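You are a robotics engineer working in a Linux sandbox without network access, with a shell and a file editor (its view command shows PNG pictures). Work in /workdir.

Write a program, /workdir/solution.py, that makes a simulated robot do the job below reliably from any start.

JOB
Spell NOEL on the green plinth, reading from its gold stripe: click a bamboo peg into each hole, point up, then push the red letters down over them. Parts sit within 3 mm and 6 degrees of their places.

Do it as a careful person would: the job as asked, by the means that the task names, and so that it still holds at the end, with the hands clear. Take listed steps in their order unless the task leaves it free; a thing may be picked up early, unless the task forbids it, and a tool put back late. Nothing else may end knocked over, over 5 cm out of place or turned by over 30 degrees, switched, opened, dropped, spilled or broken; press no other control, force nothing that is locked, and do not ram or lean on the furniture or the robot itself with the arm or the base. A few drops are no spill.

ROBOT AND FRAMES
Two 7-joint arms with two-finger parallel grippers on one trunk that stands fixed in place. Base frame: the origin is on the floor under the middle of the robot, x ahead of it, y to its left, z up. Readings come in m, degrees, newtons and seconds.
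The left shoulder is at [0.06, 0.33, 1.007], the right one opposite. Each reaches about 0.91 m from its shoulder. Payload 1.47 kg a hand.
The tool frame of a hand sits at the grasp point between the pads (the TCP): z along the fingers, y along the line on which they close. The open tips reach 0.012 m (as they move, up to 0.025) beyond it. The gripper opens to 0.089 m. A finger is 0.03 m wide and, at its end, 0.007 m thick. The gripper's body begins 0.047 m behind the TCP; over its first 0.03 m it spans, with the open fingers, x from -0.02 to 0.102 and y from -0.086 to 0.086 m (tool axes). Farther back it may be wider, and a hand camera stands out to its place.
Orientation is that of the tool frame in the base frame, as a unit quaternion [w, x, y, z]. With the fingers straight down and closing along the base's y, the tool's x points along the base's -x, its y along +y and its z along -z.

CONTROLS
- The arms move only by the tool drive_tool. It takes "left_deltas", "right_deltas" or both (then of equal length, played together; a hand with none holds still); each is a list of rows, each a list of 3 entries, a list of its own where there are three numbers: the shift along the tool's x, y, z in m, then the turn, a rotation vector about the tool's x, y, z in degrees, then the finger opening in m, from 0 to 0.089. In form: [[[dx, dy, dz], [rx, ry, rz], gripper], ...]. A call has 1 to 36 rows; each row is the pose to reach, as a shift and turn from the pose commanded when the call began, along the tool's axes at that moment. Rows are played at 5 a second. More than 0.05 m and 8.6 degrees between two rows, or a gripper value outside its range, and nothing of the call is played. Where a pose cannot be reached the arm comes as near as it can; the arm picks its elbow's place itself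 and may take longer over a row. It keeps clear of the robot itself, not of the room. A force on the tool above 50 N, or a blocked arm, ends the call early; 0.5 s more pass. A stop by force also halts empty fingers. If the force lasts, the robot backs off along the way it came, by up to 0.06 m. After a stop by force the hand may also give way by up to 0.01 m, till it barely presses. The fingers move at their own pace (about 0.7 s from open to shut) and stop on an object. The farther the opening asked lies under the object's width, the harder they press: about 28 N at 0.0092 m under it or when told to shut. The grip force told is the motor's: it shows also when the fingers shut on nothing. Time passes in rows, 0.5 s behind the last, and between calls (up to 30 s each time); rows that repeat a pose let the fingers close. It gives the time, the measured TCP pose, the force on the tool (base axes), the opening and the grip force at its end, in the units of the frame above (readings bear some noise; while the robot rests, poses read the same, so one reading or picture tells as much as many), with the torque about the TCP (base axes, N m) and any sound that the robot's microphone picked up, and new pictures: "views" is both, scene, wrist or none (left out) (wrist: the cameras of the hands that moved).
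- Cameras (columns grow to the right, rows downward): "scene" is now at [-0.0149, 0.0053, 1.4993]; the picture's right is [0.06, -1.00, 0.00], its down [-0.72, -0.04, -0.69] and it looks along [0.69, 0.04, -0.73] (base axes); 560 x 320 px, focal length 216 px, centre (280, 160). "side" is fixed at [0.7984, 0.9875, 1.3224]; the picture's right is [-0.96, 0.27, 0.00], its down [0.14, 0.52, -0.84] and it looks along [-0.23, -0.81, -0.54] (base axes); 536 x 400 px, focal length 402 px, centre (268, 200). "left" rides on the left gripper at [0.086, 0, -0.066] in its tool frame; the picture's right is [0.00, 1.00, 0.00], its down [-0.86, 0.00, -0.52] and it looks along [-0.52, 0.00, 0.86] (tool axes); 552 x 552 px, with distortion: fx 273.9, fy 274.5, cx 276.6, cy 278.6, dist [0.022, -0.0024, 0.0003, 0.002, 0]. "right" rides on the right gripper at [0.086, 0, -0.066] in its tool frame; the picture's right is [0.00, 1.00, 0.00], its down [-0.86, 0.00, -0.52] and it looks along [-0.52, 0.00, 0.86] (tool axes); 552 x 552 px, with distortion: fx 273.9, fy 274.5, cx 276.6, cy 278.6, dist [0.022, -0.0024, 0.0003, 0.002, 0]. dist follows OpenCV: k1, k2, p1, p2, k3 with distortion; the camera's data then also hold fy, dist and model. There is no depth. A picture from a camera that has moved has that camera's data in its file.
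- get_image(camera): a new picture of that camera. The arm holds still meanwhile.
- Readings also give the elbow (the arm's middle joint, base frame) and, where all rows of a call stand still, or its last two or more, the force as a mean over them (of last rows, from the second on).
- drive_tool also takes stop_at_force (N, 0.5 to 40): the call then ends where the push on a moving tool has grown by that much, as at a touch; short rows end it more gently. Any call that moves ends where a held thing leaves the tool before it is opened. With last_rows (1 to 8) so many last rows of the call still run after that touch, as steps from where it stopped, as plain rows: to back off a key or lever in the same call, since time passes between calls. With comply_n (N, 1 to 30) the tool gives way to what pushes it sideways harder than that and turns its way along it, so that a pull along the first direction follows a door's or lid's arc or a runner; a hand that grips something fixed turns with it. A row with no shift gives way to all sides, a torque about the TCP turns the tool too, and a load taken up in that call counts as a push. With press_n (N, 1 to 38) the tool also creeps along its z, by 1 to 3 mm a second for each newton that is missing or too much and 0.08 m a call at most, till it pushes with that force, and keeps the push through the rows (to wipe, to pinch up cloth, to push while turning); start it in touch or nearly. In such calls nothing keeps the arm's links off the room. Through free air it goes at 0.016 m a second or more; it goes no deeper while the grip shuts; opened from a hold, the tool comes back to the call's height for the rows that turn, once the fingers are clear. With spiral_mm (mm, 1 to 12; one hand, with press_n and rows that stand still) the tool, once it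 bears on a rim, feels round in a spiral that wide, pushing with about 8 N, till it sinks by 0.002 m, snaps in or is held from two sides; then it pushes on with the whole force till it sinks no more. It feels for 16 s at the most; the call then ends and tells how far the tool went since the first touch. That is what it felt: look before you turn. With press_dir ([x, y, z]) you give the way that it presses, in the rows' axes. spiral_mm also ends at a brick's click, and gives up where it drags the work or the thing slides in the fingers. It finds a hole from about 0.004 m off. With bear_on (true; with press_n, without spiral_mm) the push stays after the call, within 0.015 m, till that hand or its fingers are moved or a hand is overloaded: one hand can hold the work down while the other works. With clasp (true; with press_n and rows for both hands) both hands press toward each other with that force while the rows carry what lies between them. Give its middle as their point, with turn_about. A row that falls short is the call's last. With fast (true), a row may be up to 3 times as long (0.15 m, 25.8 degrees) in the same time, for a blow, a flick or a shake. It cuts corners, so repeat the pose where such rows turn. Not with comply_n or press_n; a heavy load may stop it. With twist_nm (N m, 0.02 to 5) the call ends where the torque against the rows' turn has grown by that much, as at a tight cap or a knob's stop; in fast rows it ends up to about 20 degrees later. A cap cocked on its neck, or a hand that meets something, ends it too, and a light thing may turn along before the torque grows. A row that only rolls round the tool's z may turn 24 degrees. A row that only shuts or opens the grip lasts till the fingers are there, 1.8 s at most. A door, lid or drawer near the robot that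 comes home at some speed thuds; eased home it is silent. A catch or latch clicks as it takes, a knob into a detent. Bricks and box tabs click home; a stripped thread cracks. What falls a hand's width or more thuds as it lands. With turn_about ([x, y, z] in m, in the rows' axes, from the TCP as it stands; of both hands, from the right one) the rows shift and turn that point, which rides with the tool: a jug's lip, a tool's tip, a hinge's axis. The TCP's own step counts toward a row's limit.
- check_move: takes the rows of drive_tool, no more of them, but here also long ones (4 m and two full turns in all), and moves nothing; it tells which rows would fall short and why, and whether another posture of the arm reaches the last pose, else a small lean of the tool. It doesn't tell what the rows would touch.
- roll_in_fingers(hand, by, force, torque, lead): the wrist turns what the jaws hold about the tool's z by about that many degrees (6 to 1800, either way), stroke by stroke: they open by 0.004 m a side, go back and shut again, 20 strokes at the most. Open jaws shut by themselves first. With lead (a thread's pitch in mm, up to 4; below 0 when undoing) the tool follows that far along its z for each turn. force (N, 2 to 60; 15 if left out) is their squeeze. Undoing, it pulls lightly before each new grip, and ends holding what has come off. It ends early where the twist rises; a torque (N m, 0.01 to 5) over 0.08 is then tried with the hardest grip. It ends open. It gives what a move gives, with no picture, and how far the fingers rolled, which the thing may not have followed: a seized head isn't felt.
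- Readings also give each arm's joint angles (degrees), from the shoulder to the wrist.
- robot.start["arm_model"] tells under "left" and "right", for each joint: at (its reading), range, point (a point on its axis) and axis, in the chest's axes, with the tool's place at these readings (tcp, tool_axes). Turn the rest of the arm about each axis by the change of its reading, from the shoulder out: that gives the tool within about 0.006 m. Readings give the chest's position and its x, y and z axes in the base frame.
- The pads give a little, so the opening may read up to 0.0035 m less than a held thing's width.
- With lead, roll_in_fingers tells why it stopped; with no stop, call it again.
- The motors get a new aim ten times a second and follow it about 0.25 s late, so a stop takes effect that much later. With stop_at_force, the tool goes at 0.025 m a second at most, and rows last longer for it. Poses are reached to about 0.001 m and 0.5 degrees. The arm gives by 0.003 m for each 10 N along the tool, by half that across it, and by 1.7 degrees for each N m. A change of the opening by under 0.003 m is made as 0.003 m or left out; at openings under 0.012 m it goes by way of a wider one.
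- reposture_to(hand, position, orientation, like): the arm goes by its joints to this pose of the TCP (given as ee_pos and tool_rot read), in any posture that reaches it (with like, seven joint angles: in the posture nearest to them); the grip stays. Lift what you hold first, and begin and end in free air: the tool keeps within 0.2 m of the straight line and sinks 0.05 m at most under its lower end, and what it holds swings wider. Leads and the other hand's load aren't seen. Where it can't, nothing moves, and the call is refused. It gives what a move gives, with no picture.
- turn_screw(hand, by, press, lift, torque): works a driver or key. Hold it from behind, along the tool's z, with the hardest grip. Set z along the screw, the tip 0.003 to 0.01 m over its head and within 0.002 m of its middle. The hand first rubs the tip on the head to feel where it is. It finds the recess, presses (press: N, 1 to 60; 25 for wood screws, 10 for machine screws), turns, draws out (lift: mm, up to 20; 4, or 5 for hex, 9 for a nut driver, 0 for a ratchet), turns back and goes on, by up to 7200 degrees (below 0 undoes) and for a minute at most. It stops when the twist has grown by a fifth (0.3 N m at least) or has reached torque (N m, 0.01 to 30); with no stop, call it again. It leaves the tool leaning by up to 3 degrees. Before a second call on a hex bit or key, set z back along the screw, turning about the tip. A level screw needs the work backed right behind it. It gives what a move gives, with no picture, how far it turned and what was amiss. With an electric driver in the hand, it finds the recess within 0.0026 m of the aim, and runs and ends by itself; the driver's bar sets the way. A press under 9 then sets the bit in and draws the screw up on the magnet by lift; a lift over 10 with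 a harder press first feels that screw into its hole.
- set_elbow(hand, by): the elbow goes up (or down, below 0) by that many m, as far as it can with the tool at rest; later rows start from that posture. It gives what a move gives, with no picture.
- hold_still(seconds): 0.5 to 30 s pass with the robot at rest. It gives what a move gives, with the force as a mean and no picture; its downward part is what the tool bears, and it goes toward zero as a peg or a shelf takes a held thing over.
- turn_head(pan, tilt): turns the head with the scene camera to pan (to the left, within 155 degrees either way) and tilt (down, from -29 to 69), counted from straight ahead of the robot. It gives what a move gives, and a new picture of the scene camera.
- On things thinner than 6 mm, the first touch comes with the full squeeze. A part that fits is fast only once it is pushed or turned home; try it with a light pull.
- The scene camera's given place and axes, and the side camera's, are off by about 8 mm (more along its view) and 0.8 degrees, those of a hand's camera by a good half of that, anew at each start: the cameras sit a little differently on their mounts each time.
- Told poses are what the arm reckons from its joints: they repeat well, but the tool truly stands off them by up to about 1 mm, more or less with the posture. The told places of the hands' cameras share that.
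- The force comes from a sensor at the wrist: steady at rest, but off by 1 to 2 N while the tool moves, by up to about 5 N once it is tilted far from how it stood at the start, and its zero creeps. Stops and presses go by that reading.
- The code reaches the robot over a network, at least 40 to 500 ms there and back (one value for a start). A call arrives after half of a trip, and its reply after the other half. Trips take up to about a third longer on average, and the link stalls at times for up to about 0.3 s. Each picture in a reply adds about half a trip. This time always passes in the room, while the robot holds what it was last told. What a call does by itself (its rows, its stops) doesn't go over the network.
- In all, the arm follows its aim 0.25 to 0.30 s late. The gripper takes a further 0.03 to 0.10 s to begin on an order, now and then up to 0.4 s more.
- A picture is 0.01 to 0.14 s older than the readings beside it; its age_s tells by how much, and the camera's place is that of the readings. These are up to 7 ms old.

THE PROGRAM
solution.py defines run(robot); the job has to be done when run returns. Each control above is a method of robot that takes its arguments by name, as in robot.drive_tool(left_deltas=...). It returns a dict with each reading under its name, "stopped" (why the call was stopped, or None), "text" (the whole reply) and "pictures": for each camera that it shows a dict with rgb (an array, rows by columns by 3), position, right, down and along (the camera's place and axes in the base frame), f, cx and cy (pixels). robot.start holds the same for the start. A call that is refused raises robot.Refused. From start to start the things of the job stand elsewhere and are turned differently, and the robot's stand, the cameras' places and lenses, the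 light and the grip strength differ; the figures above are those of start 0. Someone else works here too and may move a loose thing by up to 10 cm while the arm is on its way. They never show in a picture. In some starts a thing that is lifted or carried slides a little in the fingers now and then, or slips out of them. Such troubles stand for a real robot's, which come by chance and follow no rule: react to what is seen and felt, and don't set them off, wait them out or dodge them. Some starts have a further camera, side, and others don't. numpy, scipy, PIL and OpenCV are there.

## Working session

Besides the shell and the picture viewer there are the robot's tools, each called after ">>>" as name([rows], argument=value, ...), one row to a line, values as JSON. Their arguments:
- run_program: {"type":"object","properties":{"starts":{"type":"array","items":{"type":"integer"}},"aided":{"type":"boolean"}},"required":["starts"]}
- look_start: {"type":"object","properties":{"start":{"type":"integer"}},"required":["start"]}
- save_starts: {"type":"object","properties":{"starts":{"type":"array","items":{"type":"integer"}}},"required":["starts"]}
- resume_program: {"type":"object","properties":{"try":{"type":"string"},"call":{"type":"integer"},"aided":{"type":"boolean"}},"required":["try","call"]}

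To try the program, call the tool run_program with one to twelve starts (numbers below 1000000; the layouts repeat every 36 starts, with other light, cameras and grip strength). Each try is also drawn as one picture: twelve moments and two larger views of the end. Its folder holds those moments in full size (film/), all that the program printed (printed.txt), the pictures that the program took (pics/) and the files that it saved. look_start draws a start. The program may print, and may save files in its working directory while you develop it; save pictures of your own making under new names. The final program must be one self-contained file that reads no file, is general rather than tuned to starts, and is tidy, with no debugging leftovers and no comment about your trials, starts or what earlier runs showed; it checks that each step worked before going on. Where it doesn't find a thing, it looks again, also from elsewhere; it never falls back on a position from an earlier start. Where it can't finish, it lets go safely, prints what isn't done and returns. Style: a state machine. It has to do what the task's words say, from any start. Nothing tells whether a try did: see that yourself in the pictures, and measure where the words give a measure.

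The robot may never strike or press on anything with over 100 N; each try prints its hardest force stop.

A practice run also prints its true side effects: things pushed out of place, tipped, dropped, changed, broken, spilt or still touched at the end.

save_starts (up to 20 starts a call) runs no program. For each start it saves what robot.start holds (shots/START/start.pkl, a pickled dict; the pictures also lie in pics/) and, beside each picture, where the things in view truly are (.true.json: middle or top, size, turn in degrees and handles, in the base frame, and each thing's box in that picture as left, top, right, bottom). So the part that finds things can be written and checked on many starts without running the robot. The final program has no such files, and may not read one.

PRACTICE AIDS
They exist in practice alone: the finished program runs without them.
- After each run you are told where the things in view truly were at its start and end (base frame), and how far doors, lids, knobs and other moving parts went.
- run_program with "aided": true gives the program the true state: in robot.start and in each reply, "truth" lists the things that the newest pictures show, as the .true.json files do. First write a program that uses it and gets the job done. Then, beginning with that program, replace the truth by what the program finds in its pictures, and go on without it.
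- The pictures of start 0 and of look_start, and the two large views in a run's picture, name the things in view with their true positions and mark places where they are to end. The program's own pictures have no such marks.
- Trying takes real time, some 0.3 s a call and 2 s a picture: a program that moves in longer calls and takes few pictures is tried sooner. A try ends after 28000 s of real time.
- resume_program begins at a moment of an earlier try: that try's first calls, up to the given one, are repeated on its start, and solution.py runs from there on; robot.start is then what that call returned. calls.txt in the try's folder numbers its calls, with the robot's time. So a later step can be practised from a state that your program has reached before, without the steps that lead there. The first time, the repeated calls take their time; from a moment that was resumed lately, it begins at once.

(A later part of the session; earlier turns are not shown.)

```bash
cd /workdir && cat src/g_room.py src/h_plans.py
```

```text
# ---------------------------------------------------------------------------- room to move

class Relief:
    """The height of whatever stands at each place of the table."""

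    CELL, CORNER, SHAPE = 0.002, np.array([0.0, -0.9]), (600, 900)

    def __init__(self, heights):
        self.heights = np.array(np.broadcast_to(heights, self.SHAPE), np.float32)
        self.widened = {}

    def cells(self, points):
        index = np.clip(((points[..., :2] - self.CORNER) / self.CELL).astype(int), 0, np.array(self.SHAPE) - 1)
        return index[..., 0], index[..., 1]

    def plus(self, clouds):
        """This relief with things added, each given by points on its surface."""
        result = Relief(self.heights)
        for points in clouds:
            np.maximum.at(result.heights, self.cells(points), points[:, 2])
        return result

    def under(self, points, berth):
        """The greatest height within a berth around each point."""
        if berth not in self.widened:
            self.widened[berth] = cv2.dilate(self.heights, disc(round(berth / self.CELL)))
        return self.widened[berth][self.cells(points)]

    def headroom(self, frames, points, berth):
        """For each of the frames, how high a body riding with it stays over everything."""
        placed = apply(frames, points)
        return (placed[..., 2] - self.under(placed, berth)).min(-1)


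KIT = [((-370, 370), (-180, 60), BOARD), ((-140, 140), (-132, -108), -0.012),       # board, rack,
       ((-190, 190), (-44, 44), -0.012), ((-175, 175), (-30, 30), 0.0)]             # cradle, plinth


def kit_levels(points):
    """The level of the table or the kit under points, all in the plinth's frame."""
    x, y, levels = points[..., 0] / MM, points[..., 1] / MM, TABLE
    for (left, right), (near, far), level in KIT:
        levels = np.where((left < x) & (x < right) & (near < y) & (y < far), level, levels)
    return levels


def kit_relief(plinth):
    middles = [corner + (np.arange(size) + 0.5) * Relief.CELL for corner, size in zip(Relief.CORNER, Relief.SHAPE)]
    return Relief(plinth[2, 3] + kit_levels(apply(inverse(plinth), level_grid(*middles, 0.0))))


def find_clutter(views, plinth):
    """Points within the other things that stand on the table around the board."""
    grid = np.moveaxis(np.mgrid[-0.6:0.6:0.006, -0.18:0.3:0.006, TABLE + 0.006:0.12:0.006], 0, 3)
    columns = apply(plinth, grid[kit_levels(grid[:, :, 0]) == TABLE])
    kept, votes = Evidence(views, 'pale').carve(columns.reshape(-1, 3), 0)
    solid = np.zeros(columns.shape[:2], bool)
    solid.ravel()[kept[votes >= 2]] = True
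    return columns[solid & (solid.cumsum(1) > 0.6 * np.arange(solid.shape[1]))]


def routes(arm, start, goal, body, relief, margin=0.012):
    """Paths of the tool that keep a body riding with it clear of the relief, the lowest first."""
    if relief.headroom(goal, body, 0.002) < -MM:
        return
    top, ways = max(start[2, 3], goal[2, 3]), [False, True]
    for level in [0, *np.arange(top, top + 0.25, 0.02)]:
        above = [arm.model.within_reach(raised(end, level - end[2, 3]), 0.012) if level > end[2, 3] + MM else end
                 for end in (start, goal)]
        rise = [] if above[0] is start else list(glide(start, above[0]))
        descent = [] if above[1] is goal else list(glide(above[1], goal))
        if descent and relief.headroom(glide(above[1], goal, step=0.008), body, 0.002).min() < -MM:
            continue
        for long_way in list(ways):
            fine = np.array([above[0], *glide(*above, long_way, step=0.015)])
            if relief.headroom(fine, body, margin).min() >= margin / 2:
                ways.remove(long_way)
                yield np.array(rise + list(glide(*above, long_way, step=0.04)) + descent)
        if not ways:
            return


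def gap_between(links, other_links):
    """The least distance between the middle lines of two arms."""
    first, second = (np.concatenate([np.linspace(a, b, 8) for a, b in itertools.pairwise(chain)])
                     for chain in (links, other_links))
    return np.linalg.norm(first[:, None] - second, axis=2).min()


def travel(arm, goal, relief, posture=None):
    """Take an empty hand to a pose; a posture that is given is the one to arrive in."""
    body = hand_points(round(arm.width, 2))
    if posture is None:
        postures = arm.model.postures_for(goal)
        if not len(postures):
            raise Trouble(f'the {arm.side} hand cannot reach that pose')
        posture = postures[0]
    for path in routes(arm, arm.commanded, goal, body, relief):
        trails = arm.model.follow(arm.posture, path)
        if len(trails) and np.abs(trails[0, -1] - posture).max() < 1.2 and len(path) < 30:
            try:
                return arm.move(path)
            except Trouble:
                break
    aloft = relief.heights.max() + 0.11
    if arm.commanded[2, 3] < aloft - 0.01:
        arm.move_to(arm.model.within_reach(raised(arm.commanded, aloft - arm.commanded[2, 3])))
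    above = goal if goal[2, 3] > aloft else arm.model.within_reach(raised(goal, aloft - goal[2, 3]))
    if not arm.reposture(above, posture):
        for tool in (arm.commanded, above):
            neutral = pose(arm.model.shoulder + [0.42, 0, 0.08], pointing(swing_and_twist(tool)[1], 0))
            for easy in arm.model.postures_for(neutral)[:1]:
                arm.reposture(neutral, easy)
        if not arm.reposture(above, posture):
            raise Trouble(f'the {arm.side} arm finds no way')
    if above is not goal:
        arm.move_to(goal)


def viewpoints(arm, target, heading, pitch, distance, roll, relief):
    """Poses from which an arm's camera looks at a target about as wished, the best first."""
    changes = np.array(list(itertools.product(
        (0, -15, 15, -30, 30, -50, 50), (0, 10, 20, 35), (1, 1.2, 1.45, 1.8),
        range(-180, 180, 45) if roll is None else (roll, roll - 35, roll + 35))), float)
    headings, pitches = heading + changes[:, 0], np.minimum(pitch + changes[:, 1], 90)
    sights = Rotation.from_euler('ZYZ', np.c_[headings, pitches - 90, changes[:, 3]], degrees=True).as_matrix()
    turns = sights @ pointing(0, -CAMERA_AIM)
    tools = pose(target + sights[:, :, 2] * distance * changes[:, 2:3] - turns @ CAMERA_PLACE, turns)
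    cost = np.abs(changes[:, 0]) / 30 + changes[:, 1] / 18 + 2.5 * (changes[:, 2] - 1)
    cost += apart(arm.commanded, tools)[1] / 250 if roll is None else np.abs(changes[:, 3] - roll) / 70
    good = (arm.model.spare_reach(tools) > 0.02) & (slant_of(-turns[:, :, 2]) < 66) & (tools[:, 0, 3] > 0.28)
    for index in np.flatnonzero(good)[np.argsort(cost[good])]:
        if relief.headroom(tools[index], hand_points(WIDE_OPEN), 0.02) > 0.02:
            postures = arm.model.postures_for(tools[index])
            if len(postures) and arm.model.strain(postures[:1])[0] < 1.5:
                yield tools[index], postures[0]


# ---------------------------------------------------------------------------- grasps

@dataclass(eq=False)
class Grasp:
    """A way to hold a thing."""

    tool: np.ndarray       # in the thing's frame
    span: float            # the thing's size between the pads
    width: float           # what is left of it in the grip
    opening: float         # for coming and leaving
    run_up: float          # from where the hand comes, back along the fingers
    cost: float
    seats: bool = True     # whether the thing can be pushed home in it

    @property
    def body(self):
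        """The room that the hand needs to come, shut and leave."""
        return swept_hand(round(self.opening, 3), round(self.width, 3))


@functools.lru_cache(None)
def swept_hand(opening, width):
    return np.vstack([hand_points(width), hand_points(opening), hand_points(opening)[::2] - Z * 0.03])


FOAM_SQUASH = 0.585
PAD_HALF_WIDTH, PAD_LENGTH, PALM = 0.015, 0.042, 0.043


def letter_grasps_from(shape, closing, fingers):
    """The best few grasps of a letter for a direction of closing and of the fingers."""
    turn = np.c_[np.cross(closing, fingers), closing, fingers]
    across, between, deep = (shape.surface @ turn).T
    ahead, options = np.flatnonzero(np.abs(fingers) > 0.01), []
    for aside in np.linspace(-48, 48, 25) * MM:
        corners = (aside + np.array([[-1], [1]]) * PAD_HALF_WIDTH) * turn[ahead, 0] * np.sign(fingers[ahead])
        inside_far_faces = ((LETTER_SIZE[ahead] / 2 - 4 * MM - corners) / np.abs(fingers[ahead])).min()
        for tip in min(inside_far_faces, deep.min() + PALM + 0.025) - np.array([0, 0.012, 0.024]):
            lane = (np.abs(across - aside) < PAD_HALF_WIDTH + 5 * MM) & (deep < tip + 5 * MM)
            pads = (np.abs(across - aside) < PAD_HALF_WIDTH) & (np.abs(deep - tip + PAD_LENGTH / 2) < PAD_LENGTH / 2)
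            if pads.any():
                low, high = between[lane].min(), between[lane].max()
                area = min((between[pads] < low + MM).sum(), (between[pads] > high - MM).sum()) * 2.5 ** 2
                width = FOAM_SQUASH * (high - low)
                tool = pose(turn @ [aside, (low + high) / 2, tip - finger_reach(width)], turn)
                lever = np.hypot(across[pads].mean() - across.mean(), deep[pads].mean() - deep.mean())
                cost = 1.5 * max(0, 1 - area / 800) + lever / 0.1 + 5 * max(0, tip - deep.min() - 0.05)
                if area > 300:
                    options.append(Grasp(tool, high - low, width, min(high - low + 0.022, WIDE_OPEN),
                                         tip - deep.min() + 0.02, cost, seats=closing is Y))
    kept = []
    for grasp in sorted(options, key=lambda option: option.cost):
        if len(kept) < 3 and all(apart(grasp.tool, other.tool)[0] > 0.02 for other in kept):
            kept.append(grasp)
    return kept


@functools.lru_cache(None)
def letter_grasps(shape):
    """Grasps by the faces and by the sides.  The latter squash the holes out of their places."""
    grasps = [grasp for closing in (Y, X) for angle in range(0, 360, 15)
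              for grasp in letter_grasps_from(shape, closing, rot(closing, angle) @ -Z)]
    return grasps + [replace(grasp, tool=grasp.tool @ pose(rotation=rot(Z, 180))) for grasp in grasps]


def peg_grasp(tilt, corner, side, cost):
    """A grasp with the tool tilted from the peg's axis, and one corner of the pads at a given place."""
    turn = pointing(0, tilt)
    width = 2 * PEG_RADIUS
    tool = pose(corner - turn @ [side * PAD_HALF_WIDTH, 0, finger_reach(width)], turn)
    return Grasp(tool, width, width, 0.024, 0.035, cost)


def finger_presses():
    """The ends of the shut fingers on a peg's point."""
    return [Grasp(pose(rotation=pointing(0, tilt)) @ pose(-Z * finger_reach(0)), 0.0, 0.0, 0.0, 0.02, abs(tilt) / 10)
            for tilt in (0, 8, 16, -8)]


def peg_grasps(peg):
    """A standing peg is taken from above; a lying one near its point, or across its middle to move it.

    With a positive tilt the hand's camera sees the foot from the side.
    """
    if peg.standing:
        depth = 22 if peg.hole is None else 14
        return [peg_grasp(sign * tilt, np.array([sign * aside, 0, -depth]) * MM, sign, cost + 1.2 * (sign < 0))
                for sign in (1, -1) for tilt, aside, cost in ((30, -3, 0.2), (15, -7, 0), (0, -10, 0.6), (42, 0, 0.6))]
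    return [peg_grasp(tilt, np.array([3.3, 0, -depth]) * MM, -1, cost)
            for tilt, depth, cost in ((30, 11.5, 0), (37, 10, 0.5), (45, 8.5, 1.5))] \
        + [replace(peg_grasp(sign * tilt, np.array([sign * 3.3, 0, -depth]) * MM, sign * side, cost), seats=False)
           for sign in (1, -1) for tilt, depth, side, cost in ((90, 4, -1, 0), (75, 10, -1, 0.3), (55, 16, -1, 0.5),
                                                               (105, 28, 1, 0.3), (125, 22, 1, 0.5))]


# ---------------------------------------------------------------------------- plans

@dataclass(eq=False)
class Place:
    """A pose of a thing, with the shifts from it by which the thing is brought or taken away."""

    frame: np.ndarray
    way: list
    cost: float = 0.0
    exacting: bool = False     # only for grasps that can push the thing home
    home: bool = False
    hole: int = None           # for a peg, the hole that it goes into


@dataclass(eq=False)
class Move:
    """One arm takes a thing from one place to another."""

    arm: Arm
    grasp: Grasp
    source: Place
    target: Place
    carry: np.ndarray = None
    trail: np.ndarray = None   # the arm's postures on the whole way

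    @property
    def pick(self):
        return self.source.frame @ self.grasp.tool

    @property
    def drop(self):
        return self.target.frame @ self.grasp.tool

    @property
    def ready(self):
        return backed(self.pick, self.grasp.run_up)

    @property
    def way_out(self):
        return [pose(shift) @ self.pick for shift in (0 * Z, *self.source.way)]

    @property
    def way_in(self):
        return [pose(shift) @ self.drop for shift in (*self.target.way[::-1], 0 * Z)]

    @property
    def path(self):
        return [*glide_through([self.ready, *self.way_out]), *self.carry,
                *glide_through([*self.way_in, backed(self.drop, self.grasp.run_up)])]


def glide_through(tools, step=0.03):
    return [row for start, end in itertools.pairwise(tools) for row in glide(start, end, step=step)]


class Planner:
    """Finds the cheapest chain of moves that takes a thing to a goal, by way of resting places.

    Costs begin as rough guesses; only those on the cheapest chain are looked into more closely.
    """

    REGRASP = 2.0

    def __init__(self, arms, solid, grasps, sources, stages, goals, obstacles, clutter, blamed):
        self.arms, self.solid, self.grasps, self.places = arms, solid, grasps, [*sources, *stages, *goals]
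        self.sources, self.stages, self.goals = np.split(
            np.arange(len(self.places)), np.cumsum([len(sources), len(stages)]))
        self.obstacles, self.clutter = obstacles, clutter
        self.everything = Relief(np.maximum(obstacles.heights, clutter.heights))
        self.frames = np.array([place.frame for place in self.places])
        self.tools = self.frames[:, None] @ np.array([grasp.tool for grasp in grasps])
        self.costs = np.array([self.rough_costs(arm, blamed) for arm in arms])
        self.cleared, self.rehearsed, self.holder = set(), {}, None

    def rough_costs(self, arm, blamed):
        """For each place and grasp; poses at which this arm has had trouble cost more."""
        run_ups = pose(-Z * np.array([[grasp.run_up] for grasp in self.grasps]))
        costs = np.maximum(arm.model.effort(self.tools), arm.model.effort(self.tools @ run_ups))
        costs += np.add.outer([place.cost for place in self.places], [grasp.cost / 2 for grasp in self.grasps])
        costs[np.outer([place.exacting for place in self.places], [not g.seats for g in self.grasps])] = np.inf
        for culprit, tool in blamed:
            costs += 1.5 * (culprit is arm) * (np.abs(self.tools - tool) @ [1, 1, 1, 8] < 0.25).all(-1)
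        distances, angles = apart(arm.commanded, self.tools[self.sources].reshape(-1, 4, 4))
        costs[self.sources] += (0.6 * distances + angles / 400).reshape(len(self.sources), -1)
        return costs

    def begin_in_hand(self, arm):
        """The thing is in that arm's hand already, in the first of the grasps."""
        self.holder = arm
        self.costs[:, self.sources] = np.inf
        self.costs[self.arms.index(arm), self.sources, 0] = 0
        self.cleared.update(self.sources)

    def cheapest_chain(self):
        """Its cost, and its moves as the numbers of an arm, two places and a grasp."""
        to_go = np.full(len(self.places), np.inf)
        to_go[self.goals] = 0
        for _ in range(2):
            onward = (self.costs + to_go[:, None]).min(1, keepdims=True)
            to_go[self.stages] = (self.costs[:, self.stages] + onward).min((0, 2), initial=np.inf) + self.REGRASP
        total, chain, here = 0.0, [], self.sources
        while here[0] not in self.goals:
            there = np.flatnonzero(to_go < to_go[here[0]])
            grasps = np.flatnonzero(np.isfinite(self.costs[:, here]).any((0, 1)))
            if not len(grasps):
                return np.inf, []
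            costs = self.costs[..., grasps]
            haul = np.abs(self.frames[here, None] - self.frames[there]).sum(2) @ [0.07, 0.07, 0.07, 0.8]
            steps = costs[:, here, None] + costs[:, None, there] + (haul + to_go[there])[..., None]
            if not np.isfinite(steps.min()):
                return np.inf, []
            arm, source, target, grasp = np.unravel_index(steps.argmin(), steps.shape)
            total += steps.min() - to_go[there[target]] + self.REGRASP * bool(chain)
            chain.append((arm, here[source], there[target], grasps[grasp]))
            here = there[target:target + 1]
        return total, chain

    def clear(self, place):
        """Strike out the grasps for which there is no room at a place, and mark the tight ones."""
        self.cleared.add(place)
        for index in np.flatnonzero(np.isfinite(self.costs[:, place]).any(0)):
            points = apply(self.tools[place, index], self.grasps[index].body)
            points = points[points[:, 2] < self.frames[place, 2, 3] + 0.16]
            touching, tight, cluttered = ((points[:, 2] < relief.under(points, berth) + gap).sum()
                                          for relief, berth, gap in ((self.obstacles, 2 * MM, 0.4 * MM),
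                                                                     (self.obstacles, 8 * MM, 2.5 * MM),
                                                                     (self.clutter, 4 * MM, 0)))
            self.costs[:, place, index] += np.inf if touching else (tight > 0) + 0.5 * math.sqrt(cluttered)

    def rehearse(self, arm, source, target, grasp):
        """The move with a route and the postures for it; None if there are none."""
        move = Move(self.arms[arm], self.grasps[grasp], self.places[source], self.places[target])
        model, holding = move.arm.model, self.holder is not None and source in self.sources
        hand = hand_points(round(move.grasp.width, 3))
        body = np.vstack([hand, apply(inverse(move.grasp.tool), self.solid.sparse)])
        for way in (move.way_out[1:], move.way_in[:-1]):
            if len(way) > 1 and self.obstacles.headroom(np.array(glide_through(way, 0.01)), body, 0.004).min() < 0:
                return None
        postures = move.arm.posture if holding else model.postures_for(move.ready)
        postures = postures[np.argsort(model.strain(postures) + np.abs(postures - move.arm.posture).max(1))]
        start, end = move.way_out[-1], move.way_in[0]
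        near = apart(start, end)[0] < 3 * MM and apart(start, end)[1] < 3
        for move.carry in [glide(start, end)] if near else routes(move.arm, start, end, body, self.everything):
            skipped = len(glide(move.ready, move.pick)) * holding
            trails = model.follow(postures, move.path[skipped:])
            if len(trails):
                move.trail = trails[0]
                return move
        return None

    def plan(self):
        """The cost of the cheapest chain that stands a closer look, and its first move."""
        while len(self.rehearsed) < 60:
            cost, chain = self.cheapest_chain()
            if not chain:
                break
            unseen = {place for step in chain for place in step[1:3]} - self.cleared
            for place in unseen:
                self.clear(place)
            if not unseen and all(self.works(step) for step in chain):
                return cost, self.rehearsed[chain[0]]
        return np.inf, None

    def works(self, step):
        """Whether a move stands its rehearsal; if not, its two ends get dearer, and at last are struck out."""
        arm, source, target, grasp = step
        again = step in self.rehearsed
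        if not again:
            self.rehearsed[step] = self.rehearse(*step)
        if self.rehearsed[step] is None:
            self.costs[arm, source, grasp] += 0.25
            self.costs[arm, target, grasp] += np.inf if again else 0.5
        return self.rehearsed[step] is not None
```

```bash
cd /workdir && cat src/i_scene.py; cat dev/harness.py; cat dev/o_pegs.py; cat build.sh; cat dev/t44.py; cat dev/flow.py
```

```text
# ---------------------------------------------------------------------------- what is known of the table

class Scene:
    """Where the plinth, the letters and the pegs are, and where they can be put."""

    def __init__(self, arms):
        self.arms, self.plinth = arms, None
        self.letters, self.seated, self.pegs = {}, set(), []
        self.lost = dict.fromkeys(LETTERS)      # letters to look for, and where they were last
        self.peg_last_seen = None
        self.kit = self.clutter = Relief(0.0)
        self.blamed = []                        # arms and tool poses at which something went wrong

    @property
    def top(self):
        return self.plinth[2, 3]

    def set_plinth(self, plinth):
        self.plinth, self.kit = plinth, kit_relief(plinth)

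    def shift(self, by):
        """The board has slid, with all that is on it."""
        self.set_plinth(pose(by) @ self.plinth)
        for thing, frame in [*self.things(Shape), *self.things(Peg)]:
            self.put(thing, pose(by) @ frame)

    def local(self, points):
        return apply(inverse(self.plinth), points)

    def seats(self, shape):
        """The poses in which a letter reads right; the O does either way round."""
        return [self.plinth @ shape.seat @ turn for turn in shape.look_alikes if turn[2, 2] > 0]

    def things(self, kind, without=None):
        pairs = self.letters.items() if kind is Shape else [(peg, peg.frame) for peg in self.pegs]
        return [pair for pair in pairs if pair[0] is not without]

    def frame_of(self, thing):
        return thing.frame if isinstance(thing, Peg) else self.letters[thing]

    def put(self, thing, frame):
        if isinstance(thing, Peg):
            thing.frame = frame
        else:
            self.letters[thing] = frame
            self.lost.pop(thing, None)

    def lose(self, thing):
        if isinstance(thing, Peg):
            self.pegs.remove(thing)
            self.peg_last_seen = thing.frame[:3, 3]
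        else:
            self.lost[thing] = self.letters.pop(thing)[:3, 3]
            self.seated.discard(thing)

    def obstacles(self, without=None):
        """The kit with the things on it; a letter that is lost might stand anywhere."""
        top = USUAL_TOP if self.plinth is None else self.top
        ground = Relief(top + BOARD + LETTER_SIZE[2] + 0.005) if self.lost else self.kit
        return ground.plus([apply(frame, thing.surface) for kind in (Shape, Peg)
                            for thing, frame in self.things(kind, without)])

    def relief(self, without=None):
        return Relief(np.maximum(self.obstacles(without).heights, self.clutter.heights))

    def evidence(self, views, thing):
        return Evidence(views, 'bamboo' if isinstance(thing, Peg) else 'red', self.things(type(thing), thing))

    @property
    def open_holes(self):
        return [hole for hole in range(len(HOLES)) if all(peg.hole != hole for peg in self.pegs)]

    def free_spots(self, without):
        """Points on the ends of the board, those with the most room around them first."""
        spots = apply(self.plinth, [[side * x, y, BOARD] for side in (1, -1) for x in (0.24, 0.28, 0.32)
                                    for y in (-0.125, -0.08, -0.035, 0.01)])
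        obstacles = self.obstacles(without)
        room = sum(obstacles.under(spots, berth) < self.top + BOARD + MM for berth in (0.03, 0.045, 0.06, 0.08))
        return [spots[index] for index in np.argsort(-room, kind='stable') if room[index]]

    def resting_places(self, shape, rests, ends_only=False):
        """Free places on the board for a letter, in each of some ways of resting."""
        spots = [(side * x, y) for side in (1, -1) for x in (235, 280, 325) for y in (-125, -80, -35, 10)]
        spots += [] if ends_only else [(x, -76) for x in range(-180, 181, 60)]
        obstacles, places = self.obstacles(shape), []
        for rest, yaw in itertools.product(rests, range(0, 360, 30)):
            height = np.abs(rest[2]) @ LETTER_SIZE / 2
            frames = pose([[x * MM, y * MM, BOARD + height] for x, y in spots], rot(Z, yaw) @ rest)
            for frame in frames:
                points = apply(frame, shape.sparse)
                if (kit_levels(points * [1.015, 1.04, 1]) == BOARD).all():
                    points = apply(self.plinth, points)
                    if obstacles.under(points, 0.012).max() < self.top + BOARD + MM:
                        crowded = obstacles.under(points, 0.04).max() > self.top + 0.005
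                        places.append(Place(self.plinth @ frame, [0.025 * Z], 0.2 * crowded))
        return places

    def way_to_seat(self, shape):
        """Ways from a seat with their costs; between seated neighbours a letter comes from the front."""
        above, front = 0.032 * Z, -0.062 * self.plinth[:3, 1]
        number = LETTERS.index(shape)
        if self.seated & set(LETTERS[max(number - 1, 0):number] + LETTERS[number + 1:number + 2]):
            return [([above, above + front], 0.0), ([above], 0.8)]
        return [([above], 0.0)]

    def letter_sources(self, shape):
        """A standing letter may be taken with a little lean: it tips into the grip."""
        frame = self.letters[shape]
        x, y, z = self.local(frame[:3, 3])
        if abs(x) < 0.2 and abs(y) < 0.04 and z > 0.045:
            ways = self.way_to_seat(shape)
        else:
            ways = [([0.025 * Z], 0.0)]
        leans = (0, 5, -5, 10, -10) if abs(frame[2, 2]) > 0.98 else (0,)
        pivot = pose(Z * 0.02 * np.sign(frame[2, 2]))
        return [Place(frame @ pivot @ pose(rotation=rot(X, lean)) @ inverse(pivot), way, cost + abs(lean) / 8,
                      exacting=lean != 0) for lean in leans for way, cost in ways]

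    def letter_goals(self, shape):
        """Where the arm is too short for the upright letter, its top leans toward the reader."""
        return [Place(self.plinth @ pose(rotation=rot(X, lean)) @ inverse(self.plinth) @ seat, way,
                      cost + 1.5 * (lean / 5) ** 1.5, exacting=True, home=True)
                for seat in self.seats(shape) for lean in (0, 5, 10) for way, cost in self.way_to_seat(shape)]

    def plan(self, thing, grasps, sources, stages, goals, held):
        """The cost and the first move of a plan; `held` is the arm and the grasp that have the thing already."""
        if not goals:
            return np.inf, None
        if held:
            arm, grasp = held
            grasps, sources = [grasp, *grasps], [Place(arm.commanded @ inverse(grasp.tool), [])]
        planner = Planner(self.arms, thing, grasps, sources, stages, goals,
                          self.obstacles(thing), self.clutter, self.blamed)
        if held:
            planner.begin_in_hand(arm)
        return planner.plan()

    def plan_letter(self, shape, staging, held=None):
        """To the letter's seat; with `staging`, by way of the board if that is easier."""
        upward = self.letters[shape][2, :3]
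        rests = [np.eye(3), *(rest for rest in RESTS[2:] if rest[2] @ upward > 0.5 or upward[2] < -0.5)]
        stages = self.resting_places(shape, rests) if staging else []
        return self.plan(shape, letter_grasps(shape), self.letter_sources(shape), stages, self.letter_goals(shape), held)

    def plan_aside(self, shape, held=None, suits=lambda frame: True):
        """To an end of the board, upright if that can be."""
        nearest = max(RESTS, key=lambda rest: rest[2] @ self.letters[shape][2, :3])
        goals = self.resting_places(shape, [np.eye(3)], ends_only=True)
        if nearest is not RESTS[0]:
            goals += [replace(place, cost=place.cost + 2) for place in self.resting_places(shape, [nearest], True)]
        goals = [goal for goal in goals if suits(goal.frame)]
        return self.plan(shape, letter_grasps(shape), self.letter_sources(shape), [], goals, held)

    def in_hole(self, hole, depth=HOLE_DEPTH):
        """The pose of a peg that stands so deep in a hole."""
        return self.plinth @ pose(HOLES[hole] + Z * (PEG_LENGTH - depth))

    def plan_press(self, peg, grasps):
        """For a peg that stands in its hole."""
        up = (peg.frame[2, 3] - self.in_hole(peg.hole)[2, 3]) * Z
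        sources = [Place(pose(peg.frame[:3, 3], turn[:3, :3]), []) for turn in PEG_TURNS]
        goals = [Place(pose(-up) @ source.frame, [up], home=True, hole=peg.hole) for source in sources]
        return self.plan(peg, grasps, sources, [], goals, None)

    def plan_peg(self, peg, holes, held=None):
        """Into one of the holes, as far as it goes without a press, or as far as the grasp allows."""
        cover = self.obstacles(peg).under(apply(self.plinth, HOLES), 0.008) - self.top
        if peg.standing:
            sources, stages = [Place(peg.frame @ turn, [0.022 * Z]) for turn in PEG_TURNS], []
        else:
            sources = [Place(pose(peg.frame[:3, 3], turn), [0.03 * Z]) for turn in lying_turns(peg.frame[:3, 2])]
            stages = [Place(pose(spot + turn[:, 2] * PEG_LENGTH / 2 + Z * PEG_RADIUS, turn), [0.03 * Z], 0.5)
                      for spot in self.free_spots(peg)[:10] for heading in range(0, 360, 30)
                      for turn in lying_turns(rot(Z, heading) @ X)]
        goals = [Place(self.in_hole(hole, depth) @ turn, [(depth + 0.012) * Z], cost, exacting=True, hole=hole)
                 for hole in holes if cover[hole] < MM
                 for turn in PEG_TURNS for depth, cost in ((0.012, 0), (0.009, 0.7), (0.007, 2))]
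        return self.plan(peg, peg_grasps(peg), sources, stages, goals, held)


class Eyes:
    """Takes pictures, and puts the hand cameras where they are needed."""

    ELBOW_ROOM = 0.23

    def __init__(self, robot, readings, scene):
        self.robot, self.readings, self.scene, self.arms = robot, readings, scene, scene.arms
        self.views = []                         # the pictures since anything last moved

    def other(self, arm):
        return self.arms[arm is self.arms[0]]

    def nearer_arm(self, target):
        return min(self.arms, key=lambda arm: np.linalg.norm(arm.model.shoulder - target))

    def picture(self, arm):
        self.readings.update(self.robot.get_image(camera=arm.side))
        self.views.append(View(self.readings['pictures'][arm.side], self.arms, arm))
        return self.views[-1]

    def go_to_view(self, arm, target, heading, pitch, distance, roll=None, keep_off=()):
        """Aim a camera at a target from about this direction, clear of some postures of the other arm."""
        relief = self.scene.relief()
        for tool, posture in itertools.islice(viewpoints(arm, target, heading, pitch, distance, roll, relief), 4):
            links = arm.model.links(posture)
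            if all(gap_between(links, chain) > self.ELBOW_ROOM for chain in keep_off):
                if not keep_off and gap_between(links, self.other(arm).links) < self.ELBOW_ROOM + 0.05:
                    self.park(self.other(arm))
                try:
                    arm.open_to(WIDE_OPEN)
                    travel(arm, tool, relief, posture)
                    return True
                except Trouble:
                    continue
        return False

    def look(self, arm, target, heading, pitch, distance, roll=None):
        """A picture of a target, or None; the heading counts outward from the shoulder's line to it."""
        heading = heading_of(target - arm.model.shoulder) + arm.outward * heading
        if self.go_to_view(arm, target, heading, pitch, distance, roll and roll * arm.outward):
            return self.picture(arm)
        return None

    def park(self, arm):
        """Draw a hand back to its own side, with its camera on the table."""
        middle = self.scene.plinth[:3, 3] if self.scene.plinth is not None else np.array([0.7, 0.0, USUAL_TOP])
        sight = middle - [0.27, middle[1] + 0.42 * arm.outward, 1.08]
        if not self.go_to_view(arm, middle, heading_of(sight), 35, np.linalg.norm(sight), 0,
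                               keep_off=[self.other(arm).links[:2]]):
            raise Trouble(f'the {arm.side} hand cannot be drawn back')

    def post_observer(self, move):
        """Put the idle hand out of a move's way, and if possible where it sees the move's end."""
        arm, target = self.other(move.arm), move.target.frame[:3, 3]
        chains = [move.arm.links, *(move.arm.model.links(posture) for posture in move.trail[::2])]
        sight = target - apply(arm.tool, CAMERA_PLACE)
        aimed = unit(sight) @ arm.tool[:3, :3] @ rot(Y, -CAMERA_AIM)[:, 2] > 0.87 and np.linalg.norm(sight) < 0.5
        clear = min(gap_between(arm.links, chain) for chain in chains) > self.ELBOW_ROOM
        if clear and arm.width > 0.08 and (aimed or move.target.hole is not None):
            return
        for heading, pitch, distance in ((40, 25, 0.33), (55, 25, 0.4), (55, 30, 0.5), (60, 30, 0.65)):
            if move.target.hole is None and \
                    self.go_to_view(arm, target, -arm.outward * heading, pitch, distance, keep_off=chains):
                return
        self.park(arm)





# ======================================================================== DEV HARNESS
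import builtins, pickle, time, traceback, zlib, sys
class Tape:
    def __init__(s, robot, log):
        s.robot, s.start, s.Refused, s.log = robot, robot.start, robot.Refused, log
        s.f = open('tape.pkl', 'wb'); s.keep('start', {}, robot.start); s.n = 0; s.truth = {}; s.pegs = []; s.note(robot.start)
    def keep(s, name, args, reply):
        pickle.dump((name, args, reply), s.f); s.f.flush()
    def note(s, r):
        for t in r.get('truth') or []:
            s.truth[t['name']] = t
        if r.get('truth'): s.pegs = [t for t in r['truth'] if t['name'] == 'bamboo peg']
    def __getattr__(s, name):
        def call(**args):
            s.n += 1
            try: r = getattr(s.robot, name)(**args)
            except s.robot.Refused as e:
                s.keep(name, args, str(e)); s.log(f'    [{s.n}] {name} REFUSED {e}'); raise
            s.keep(name, args, r); s.note(r)
            extra = {k[-9:]: (r[k][11:90] if k == 'stopped' else r[k]) for k in r if k in ('stopped', 'heard') and r[k] or 'went since' in k or 'fall short' in k}
            if extra: s.log(f'    [{s.n}] {name} {extra}')
            return r
        return call
def instrument(job, tape, log):
    mm = lambda v: (np.asarray(v) * 1e3).round(1).tolist()
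    def versus(thing, frame):
        if isinstance(thing, Shape):
            t = tape.truth.get('tall letter ' + thing.name.lower())
            return t and f"err {mm(frame[:3, 3] - t['centre'])} yaw {heading_of(frame[:3, 0]):.0f}/{t['yaw']} tilt {slant_of(frame[:3, 2]):.0f}/{t['tilt']}"
        c = apply(frame, -Z * .019)
        if tape.pegs:
            t = min(tape.pegs, key=lambda t: np.linalg.norm(c - t['centre']))
            return f"err {mm(c - t['centre'])} tilt {slant_of(frame[:3, 2]):.0f}/{t['tilt']}" + (f" yaw {t.get('yaw')}" if t['tilt'] > 45 else '')
    for st in State:
        if st is State.DONE: continue
        def wrap(f, st=st):
            def g():
                t0, n = time.process_time(), tape.n
                log(f"{job.readings['time_s']:.0f}s [{n}] {st.name}")
                nxt = f(); m = job.move; cpu = time.process_time() - t0
                if cpu > 3: log(f'    cpu {cpu:.1f}')
                if st is State.SURVEY: log('    plinth', mm(job.scene.plinth[:3, 3]), heading_of(job.scene.plinth[:3, 0]).round(2), 'pegs', len(job.scene.pegs), tape.truth.get('sign plinth', {}).get('centre'))
                if st in (State.FIND_LETTERS, State.CHECK_ENDS, State.INSPECT_SIGN):
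                    for k, fr in job.scene.letters.items(): log('   ', k.name, mm(job.scene.local(fr[:3, 3])), versus(k, fr))
                if st is State.LET_GO and job.thing in job.scene.letters:
                    fr = job.scene.letters[job.thing]; log('    after', mm(apply(inverse(job.scene.plinth @ job.thing.seat), fr[:3, 3])), versus(job.thing, fr), job.thing in job.scene.seated)
                if st is State.FIND_PEGS:
                    for p in job.scene.pegs:
                        if p.rim is None: log('    loose', mm(job.scene.local(p.frame[:3, 3])), 'heading %.0f' % heading_of(p.frame[:3, 2]), versus(p, p.frame))
                if st is State.AIM_PEG and m and job.holding: log('    aimed', versus(job.thing, m.arm.tool @ inverse(m.grasp.tool)))
                if st in (State.ENTER_HOLE, State.SINK_PEG, State.PRESS_PEG) and job.thing: log('    depth %.1f' % (job.peg_depth() * 1e3), 'clicked' * bool(job.thing.clicked), 'thumb' * (not job.holding), 'tool %.0f' % slant_of(-m.arm.tool[:3, 2]), versus(job.thing, m.arm.tool @ inverse(m.grasp.tool)))
                if st in (State.PUSH_LETTER, State.SET_DOWN): log('    off', mm(m.arm.tool[:3, 3] - m.drop[:3, 3]), m.arm.read('contact_force'), 'w', mm(m.arm.width))
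                if st is State.GRIP: log('    w', mm(m.arm.width))
                if m and (st is State.CHOOSE or nxt is State.CARRY and st is not State.GRIP):
                    d = lambda T: '%d/%d' % (slant_of(-T[:3, 2]), m.arm.model.roll(T))
                    log(f"    MOVE {getattr(job.thing, 'name', 'peg')} {m.arm.side} {'' if m.grasp.seats else 'W '}{d(m.pick)} > {d(m.drop)} from {mm(job.scene.local(m.source.frame[:3, 3]))} to {mm(job.scene.local(m.target.frame[:3, 3]))} lean {slant_of(m.target.frame[:3, 2]):.0f} rows {len(m.carry)}")
                return nxt
            return g
        setattr(job, st.name.lower(), wrap(getattr(job, st.name.lower())))
    slip0, measure0, carry0, choose0 = job.measure_slip, job.measure, job.carry, job.choose
    def slip(views):
        s = slip0(views); m = job.move; fr = m.arm.tool @ s @ inverse(m.grasp.tool); nom = m.arm.tool @ inverse(m.grasp.tool)
        log('    slip foot', mm(apply(fr, job.thing.foot) - apply(nom, job.thing.foot)), 'angle %.1f' % turn_of(s)[1], 'fit', versus(job.thing, fr), 'nominal', versus(job.thing, nom)); return s
    def measure(thing, views, hold):
        ev = job.scene.evidence(views, thing); fr = ev.refine(thing, job.scene.frame_of(thing), hold); mf = ev.misfit(thing, fr)
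        log('    measure', thing.name, 'misfit', mf if mf is None else round(mf, 3), versus(thing, fr)); return measure0(thing, views, hold)
    rng = np.random.default_rng(zlib.crc32(tape.start['pictures']['scene']['rgb'].tobytes())); dropped = collections.Counter()
    def carry():
        m, kind = job.move, getattr(job.thing, 'name') == 'peg'; chance, most = DROPS[kind]
        if len(m.source.way) and rng.random() < chance and dropped[kind] < most:
            dropped[kind] += 1; path = [*glide_through(m.way_out, 0.01), *glide_through([m.way_out[-1], *m.carry], 0.01)]; n = rng.integers(3, len(path) + 1)
            if kind: job.thing.rim = None
            m.arm.move(path[:n]); log('  !! FORCED DROP', job.thing.name, n, len(path)); m.arm.open_to(m.grasp.opening); m.arm.open_to(0.); raise Trouble('forced drop')
        return carry0()
    def choose():
        if PEGS_ONLY and job.pegs_inspected and all(p.home for p in job.scene.pegs) and len(job.scene.pegs) == 7: return State.FINISH
        return choose0()
    job.measure_slip, job.measure, job.carry, job.choose = slip, measure, carry, choose
    def spy(name):
        f = globals()[name]
        def g(view, at, *a):
            r = f(view, at, *a); log('   ', name, mm(r[0] - at), '%.3f' % r[1]); return r
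        globals()[name] = g
    spy('locate_end'); spy('locate_hole')
PEGS_ONLY, DROPS = False, {True: (0, 0), False: (0, 0)}
def run(robot):
    global print
    out = open('log.txt', 'w'); said = []
    def log(*a): builtins.print(*a, file=out, flush=True)
    def print(*a): log('  !!', *a); said.append(' '.join(map(str, a))[:110])
    tape = Tape(robot, log); job = Job(tape); instrument(job, tape, log)
    try: job.run()
    except Exception: log(traceback.format_exc()); said.append(traceback.format_exc()[-300:])
    builtins.print(f"t={job.readings['time_s']:.0f} calls={tape.n}", ' | '.join(said[-8:]))
PEGS_ONLY=True
DROPS={True:(0.2,1),False:(0,0)}
#!/bin/bash
# usage: build.sh [dev]
cd /workdir; cat src/*.py > solution.py; [ "$1" = dev ] && cat dev/harness.py $2 >> solution.py
mkdir -p backup; cp solution.py backup/$(date +%d_%H%M%S).py; python -m py_compile solution.py && wc -l solution.py
from tape import *
def show(tag,a,b):
    T=read(tag); rd=dict(T[0][2])
    for n,(name,args,r) in enumerate(T):
        if not isinstance(r,dict): continue
        if (a if a>=0 else len(T)+a)<=n<=(b if b>0 else len(T)+b) and name in('drive_tool','hold_still','reposture_to'):
            side='left' if 'left_deltas' in args or name=='hold_still' and side=='left' else 'right'
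            print(n,name[:5],side[0],{k:v for k,v in args.items() if 'deltas' not in k and k not in('press_dir','position','orientation','like')},((np.array(r[side+'_ee_pos'])-rd[side+'_ee_pos'])*1e3).round(1),r[side+'_contact_force'],'w%.1f'%(r[side+'_grip_width']*1e3),r.get('heard') or '',str(r.get('stopped') or '')[11:60])
        elif name=='drive_tool': side='left' if 'left_deltas' in args else 'right'
        if name!='check_move': rd.update(r)
if __name__=='__main__': show(sys.argv[1],int(sys.argv[2]),int(sys.argv[3]))
import re,sys,glob,os
"""one line per run, from its log"""
for pat in sys.argv[1:]:
    for d in sorted(glob.glob('/workdir/runs/'+pat)):
        out=[]; st=None
        for l in open(d+'/log.txt'):
            m=re.match(r'(\d+)s \[(\d+)\] (\w+)',l)
            if m: st,n=m[3],m[2]; continue
            m=re.match(r'\s+depth (\S+) (clicked)? ?(thumb)? ?tool (\d+)',l)
            if m:
                x=float(m[1])
                if st=='ENTER_HOLE': out.append(f'e{x:.0f}' if x>0 else f'miss@{n}')
                if st=='SINK_PEG': out.append(f's{x:.0f}')
                if st=='PRESS_PEG': out.append(('T' if m[3] else 'G')+m[4]+('*' if m[2] else f'-@{n}'))
            m=re.match(r'\s+MOVE (\S+) (\w)\w+ (W )?',l)
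            if m and m[1]!='peg': out.append(f'<{m[1]}{m[2]}{"w" if m[3] else ""}>')
            if l.startswith('  !!'): out.append(f'[{n}:'+re.sub(r'The |the |hand |did not get there |stopped in row \d+ \(\w+ ?\w*\): ','',l[5:].strip())[:int(os.environ.get('W',44))]+']')
            if 'Traceback' in l: out.append('CRASH')
        print(d.split('start')[1],' '.join(out))
```

```bash
cd /workdir && cat src/e_solids.py; cd dev; python t44.py 024_start34 330 352; python t44.py 024_start21 366 374; python t44.py 024_start21 66 76
```

```text
# ---------------------------------------------------------------------------- fitting solids to pictures

def silhouette(view, things):
    """Mask of things, each a pair of a solid (with convex pieces) and a pose, which may squash it."""
    mask = np.zeros(view.shape, np.uint8)
    for solid, frame in things:
        for piece in solid.pieces:
            corners = apply(frame, piece)
            if view.depths(corners).min() > 0.01:
                hull = cv2.convexHull(np.rint(view.project(corners) * 16).astype(np.int32))
                cv2.fillConvexPoly(mask, hull, 1, shift=4)
    return mask


def outline(view, solid, frame):
    """Points along the outlines of a solid's pieces, and the outward normals in the picture."""
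    points, normals = [np.zeros((0, 3))], [np.zeros((0, 2))]
    for piece in solid.pieces:
        corners = apply(frame, piece)
        if view.depths(corners).min() > 0.01:
            pixels = view.project(corners)
            first = cv2.convexHull(pixels.astype(np.float32), returnPoints=False)[:, 0]
            second = np.roll(first, -1)
            edges = corners[second] - corners[first]
            counts = np.ceil(np.linalg.norm(edges, axis=1) / (5 * solid.grain)).astype(int)
            edge = np.repeat(np.arange(len(counts)), counts)
            share = (np.arange(len(edge)) - (np.cumsum(counts) - counts)[edge] + 0.5) / counts[edge]
            points.append(corners[first][edge] + share[:, None] * edges[edge])
            normals.append(unit((pixels[second] - pixels[first])[edge, ::-1] * [1, -1]))
    return np.vstack(points), np.vstack(normals)


def stiffness(lengths, angles, axes=np.eye(3)):
    """For a pose that may give by these lengths along, and these angles about, three axes."""
    basis = np.kron(np.eye(2), axes)
    return basis @ np.diag(np.r_[lengths, np.radians(angles)] ** -2.0) @ basis.T


FAST = stiffness((0.05 * MM,) * 3, (0.05,) * 3)
UPRIGHT = stiffness((2 * MM, 2 * MM, 6 * MM), (0.5,) * 3)
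AT_REST = stiffness((0.02, 0.02, 0.5 * MM), (0.3, 0.3, 20))
ANYHOW = stiffness((0.02, 0.02, 0.02), (20, 20, 20))


class Evidence:
    """What some views show of one colour, apart from what other known things explain."""

    def __init__(self, views, colour, others=()):
        self.views, self.images = views, []
        for view in views:
            image = getattr(view, colour)
            self.images.append(np.where(grown(silhouette(view, others), 2), np.minimum(image, 0), image))

    def compare(self, solid, frame):
        """Areas over all views: the silhouette on the colour, off it, and the colour right beside it."""
        totals = np.zeros(3)
        for view, image in zip(self.views, self.images):
            mask = silhouette(view, [(solid, frame)])
            left, top, width, height = cv2.boundingRect(mask)
            if width:
                scale = view.scale_at(frame[:3, 3])
                near, far = (min(round(size * solid.grain * scale + 1), 40) for size in (1, 5))
                window = np.s_[max(top - far, 0):top + height + far, max(left - far, 0):left + width + far]
                mask, part = mask[window], image[window]
                inner, beside = cv2.erode(mask, disc(near)), grown(mask, far) & ~grown(mask, near)
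                totals += np.array([(part.clip(0) * mask).sum(), -(part.clip(None, 0) * inner).sum(),
                                    (part.clip(0) * beside).sum()]) / max(scale, 700) ** 2
        return totals

    def gain(self, solid, frame):
        return self.compare(solid, frame) @ [1, -2, -1]

    def misfit(self, solid, frame):
        """The share of the silhouettes that is wrong; None if too little of them is in sight."""
        on, off, beside = self.compare(solid, frame)
        return (off + beside) / (on + off) if on + off > solid.least_area else None

    def fits(self, solid, frame, tolerance):
        misfit = self.misfit(solid, frame)
        return misfit is not None and misfit < tolerance

    def edge_equations(self, solid, frame, reach):
        """How far the silhouettes' edges are from the colour's edges, and how a move changes that."""
        slopes, gaps = [], []
        for view, image in zip(self.views, self.images):
            points, normals = outline(view, solid, frame)
            pixels, scales, rows = view.project(points), view.scale_at(points), np.arange(len(points))
            steps = np.linspace(-1, 1, 25) * np.maximum(reach * scales, 3)[:, None]
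            profiles = sample(image, pixels[:, None] + steps[..., None] * normals[:, None])
            last = np.cumsum(profiles - 0.3 * np.linspace(-1, 1, 25), axis=1).argmax(1).clip(0, 23)
            inside, outside = profiles[rows, last], profiles[rows, last + 1]
            across = steps[rows, last] + np.clip(inside / (inside - outside + 1e-6), -1, 2) * steps[:, 13]
            edge = pixels + across[:, None] * normals
            own = silhouette(view, [(solid, frame)]).astype(np.float32)
            good = ((sample(own, pixels + 2 * normals) < 0.3) & (sample(image, edge - 2 * normals) > 0.5)
                    & (sample(image, edge + 2 * normals) < -0.1))
            ahead = -((pixels - view.centre) * normals).sum(1, keepdims=True) / view.focal[0]
            pushes = np.hstack([normals, ahead]) @ view.camera[:3, :3].T
            weights = good / np.hypot(0.7 / scales, solid.grain / 2) / 3
            slopes.append(np.hstack([pushes, np.cross(points - frame[:3, 3], pushes)]) * weights[:, None])
            gaps.append(across / scales * weights)
        return np.vstack(slopes), np.concatenate(gaps)

    def refine(self, solid, frame, hold, reaches=(9, 7, 5, 3, 2)):
        """Move a pose until its silhouettes fit; a stiffness holds it to where it began."""
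        moved = np.zeros(6)
        for reach in reaches:
            slopes, gaps = self.edge_equations(solid, frame, reach * solid.grain)
            step = np.zeros(6)
            for _ in range(3):
                trust = slopes.T / (1 + ((gaps - slopes @ step) / (0.22 * reach)) ** 2)
                step = np.linalg.solve(trust @ slopes + hold, trust @ gaps - hold @ moved)
            moved += step
            frame = pose(frame[:3, 3] + step[:3], nudge(step)[:3, :3] @ frame[:3, :3])
        return frame

    def best(self, solid, guesses, hold):
        """The best of several refined guesses."""
        fits = [self.refine(solid, guess, hold, (9, 9, 7, 5, 3, 2)) for guess in guesses]
        return max(fits, key=lambda frame: self.gain(solid, frame))

    def carve(self, points, slack):
        """Indices of the points that no view shows off the colour, and how many show them on it."""
        kept, votes = np.arange(len(points)), np.zeros(len(points))
        for view, image in zip(self.views, self.images):
            seen = view.sample(cv2.dilate(image, disc(slack)), points[kept])
            kept, votes = kept[seen > -0.5], (votes + (seen > 0.5))[seen > -0.5]
        return kept, votes


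330 drive l {} [ 0.2 -0.2  0.4] [-0.6, 0.6, 2.3] w17.7  
331 drive l {} [ 61.7 358.1  54.8] [-0.3, 0.3, 0.4] w17.7  
334 drive l {} [62.1 -0.8  0.2] [-0.6, 0.1, -0.4] w17.7  
335 drive l {} [0.  0.2 0.2] [-0.5, 0.2, -0.4] w17.7  
336 drive l {'stop_at_force': 12} [  0.3   0.  -12.3] [-1.0, 0.3, 1.2] w17.7  row 7 (left hand): the force on the tool changed 
337 drive l {'stop_at_force': 12} [0.8 0.1 0. ] [-1.1, -0.1, 1.3] w17.7  row 4 (left hand): the force on the tool changed 
338 drive l {'stop_at_force': 12} [-0.4  0.1  0. ] [-0.5, 0.2, 0.6] w17.7  row 4 (left hand): the force on the tool changed 
339 drive l {'stop_at_force': 12} [-0.3 -0.2  0. ] [-0.8, 0.0, 1.0] w17.7  row 4 (left hand): the force on the tool changed 
340 drive l {} [-61.4   2.1  12. ] [-0.3, 0.3, -0.2] w17.7  
343 drive r {} [ 235.   190.6 -177.1] [-1.0, -2.6, 5.0] w88.7  
344 drive l {} [ 0.  -0.5  0.1] [-0.3, 0.2, 0.1] w17.7  
347 drive l {} [62.4  0.  -0.4] [-0.4, 0.2, -0.1] w17.7  
348 drive l {'stop_at_force': 12} [  0.7   0.1 -11.3] [-0.5, 0.1, 0.7] w17.7  row 8 (left hand): the force on the tool changed 
349 drive l {'stop_at_force': 12} [-0.2  0.1  0.1] [-0.2, 0.4, 1.1] w17.7  row 5 (left hand): the force on the tool changed 
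350 drive l {'stop_at_force': 12} [ 0.3 -0.3 -0.1] [-0.5, 0.9, 1.4] w17.7  row 5 (left hand): the force on the tool changed 
351 drive l {'stop_at_force': 12} [-0.6 -0.7  0. ] [-0.4, 0.5, 0.8] w17.7  row 4 (left hand): the force on the tool changed 
352 drive l {} [-62.6   1.9  12.1] [-0.4, 0.1, 0.1] w17.7  
366 drive r {} [0.1 0.  0.7] [1.2, -1.2, 3.2] w18.0  
367 drive r {} [  72.1 -122.1   54.4] [0.7, -1.0, 1.0] w18.0  
370 drive r {'stop_at_force': 12} [  1.3   0.5 -11.2] [0.5, -1.2, 1.4] w18.0  row 7 (right hand): the force on the tool changed
371 drive r {'stop_at_force': 12} [-0.4  0.2 -0.1] [0.7, -0.9, 2.0] w18.0  row 5 (right hand): the force on the tool changed
372 drive r {'stop_at_force': 12} [-0.1 -1.   0.2] [0.5, -0.7, 2.5] w18.0  row 5 (right hand): the force on the tool changed
373 drive r {'stop_at_force': 12} [ 0.4  0.5 -0.1] [1.0, -1.2, 4.4] w18.0  row 5 (right hand): the force on the tool changed
374 drive r {} [-1.9 -0.1 10.9] [0.7, -0.9, 1.0] w18.0  
67 drive l {} [ 5.2  1.3 -8.6] [-0.4, 0.1, -0.2] w0.0  
68 drive l {'stop_at_force': 2} [ 0.5  0.3 -9.1] [-0.3, -0.1, 0.6] w0.0  row 11 (left hand): the force on the tool changed
69 drive l {'press_n': 25, 'comply_n': 1.5} [ 0.6 -0.9 -7. ] [-2.2, 0.7, 23.0] w0.0 snap 
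70 hold_ l {'seconds': 0.5} [ 0.1 -0.1  0. ] [-2.3, 0.7, 23.0] w0.0  
71 drive l {} [-10.8   0.   -1.8] [0.1, -0.2, 2.8] w0.0  
72 hold_ l {'seconds': 0.5} [0. 0. 0.] [-0.1, -0.1, 2.9] w0.0  
73 drive l {} [ 3.2  0.  18.2] [0.5, -0.3, -0.6] w0.0  
74 hold_ l {'seconds': 0.5} [ 0.  -0.2  0. ] [0.0, -0.2, -0.3] w0.0  
75 drive l {} [0. 0. 0.] [0.0, -0.1, -0.3] w24.0  
76 drive l {} [-125.6  -70.9   -7.3] [0.0, 0.1, -0.3] w24.0  
```

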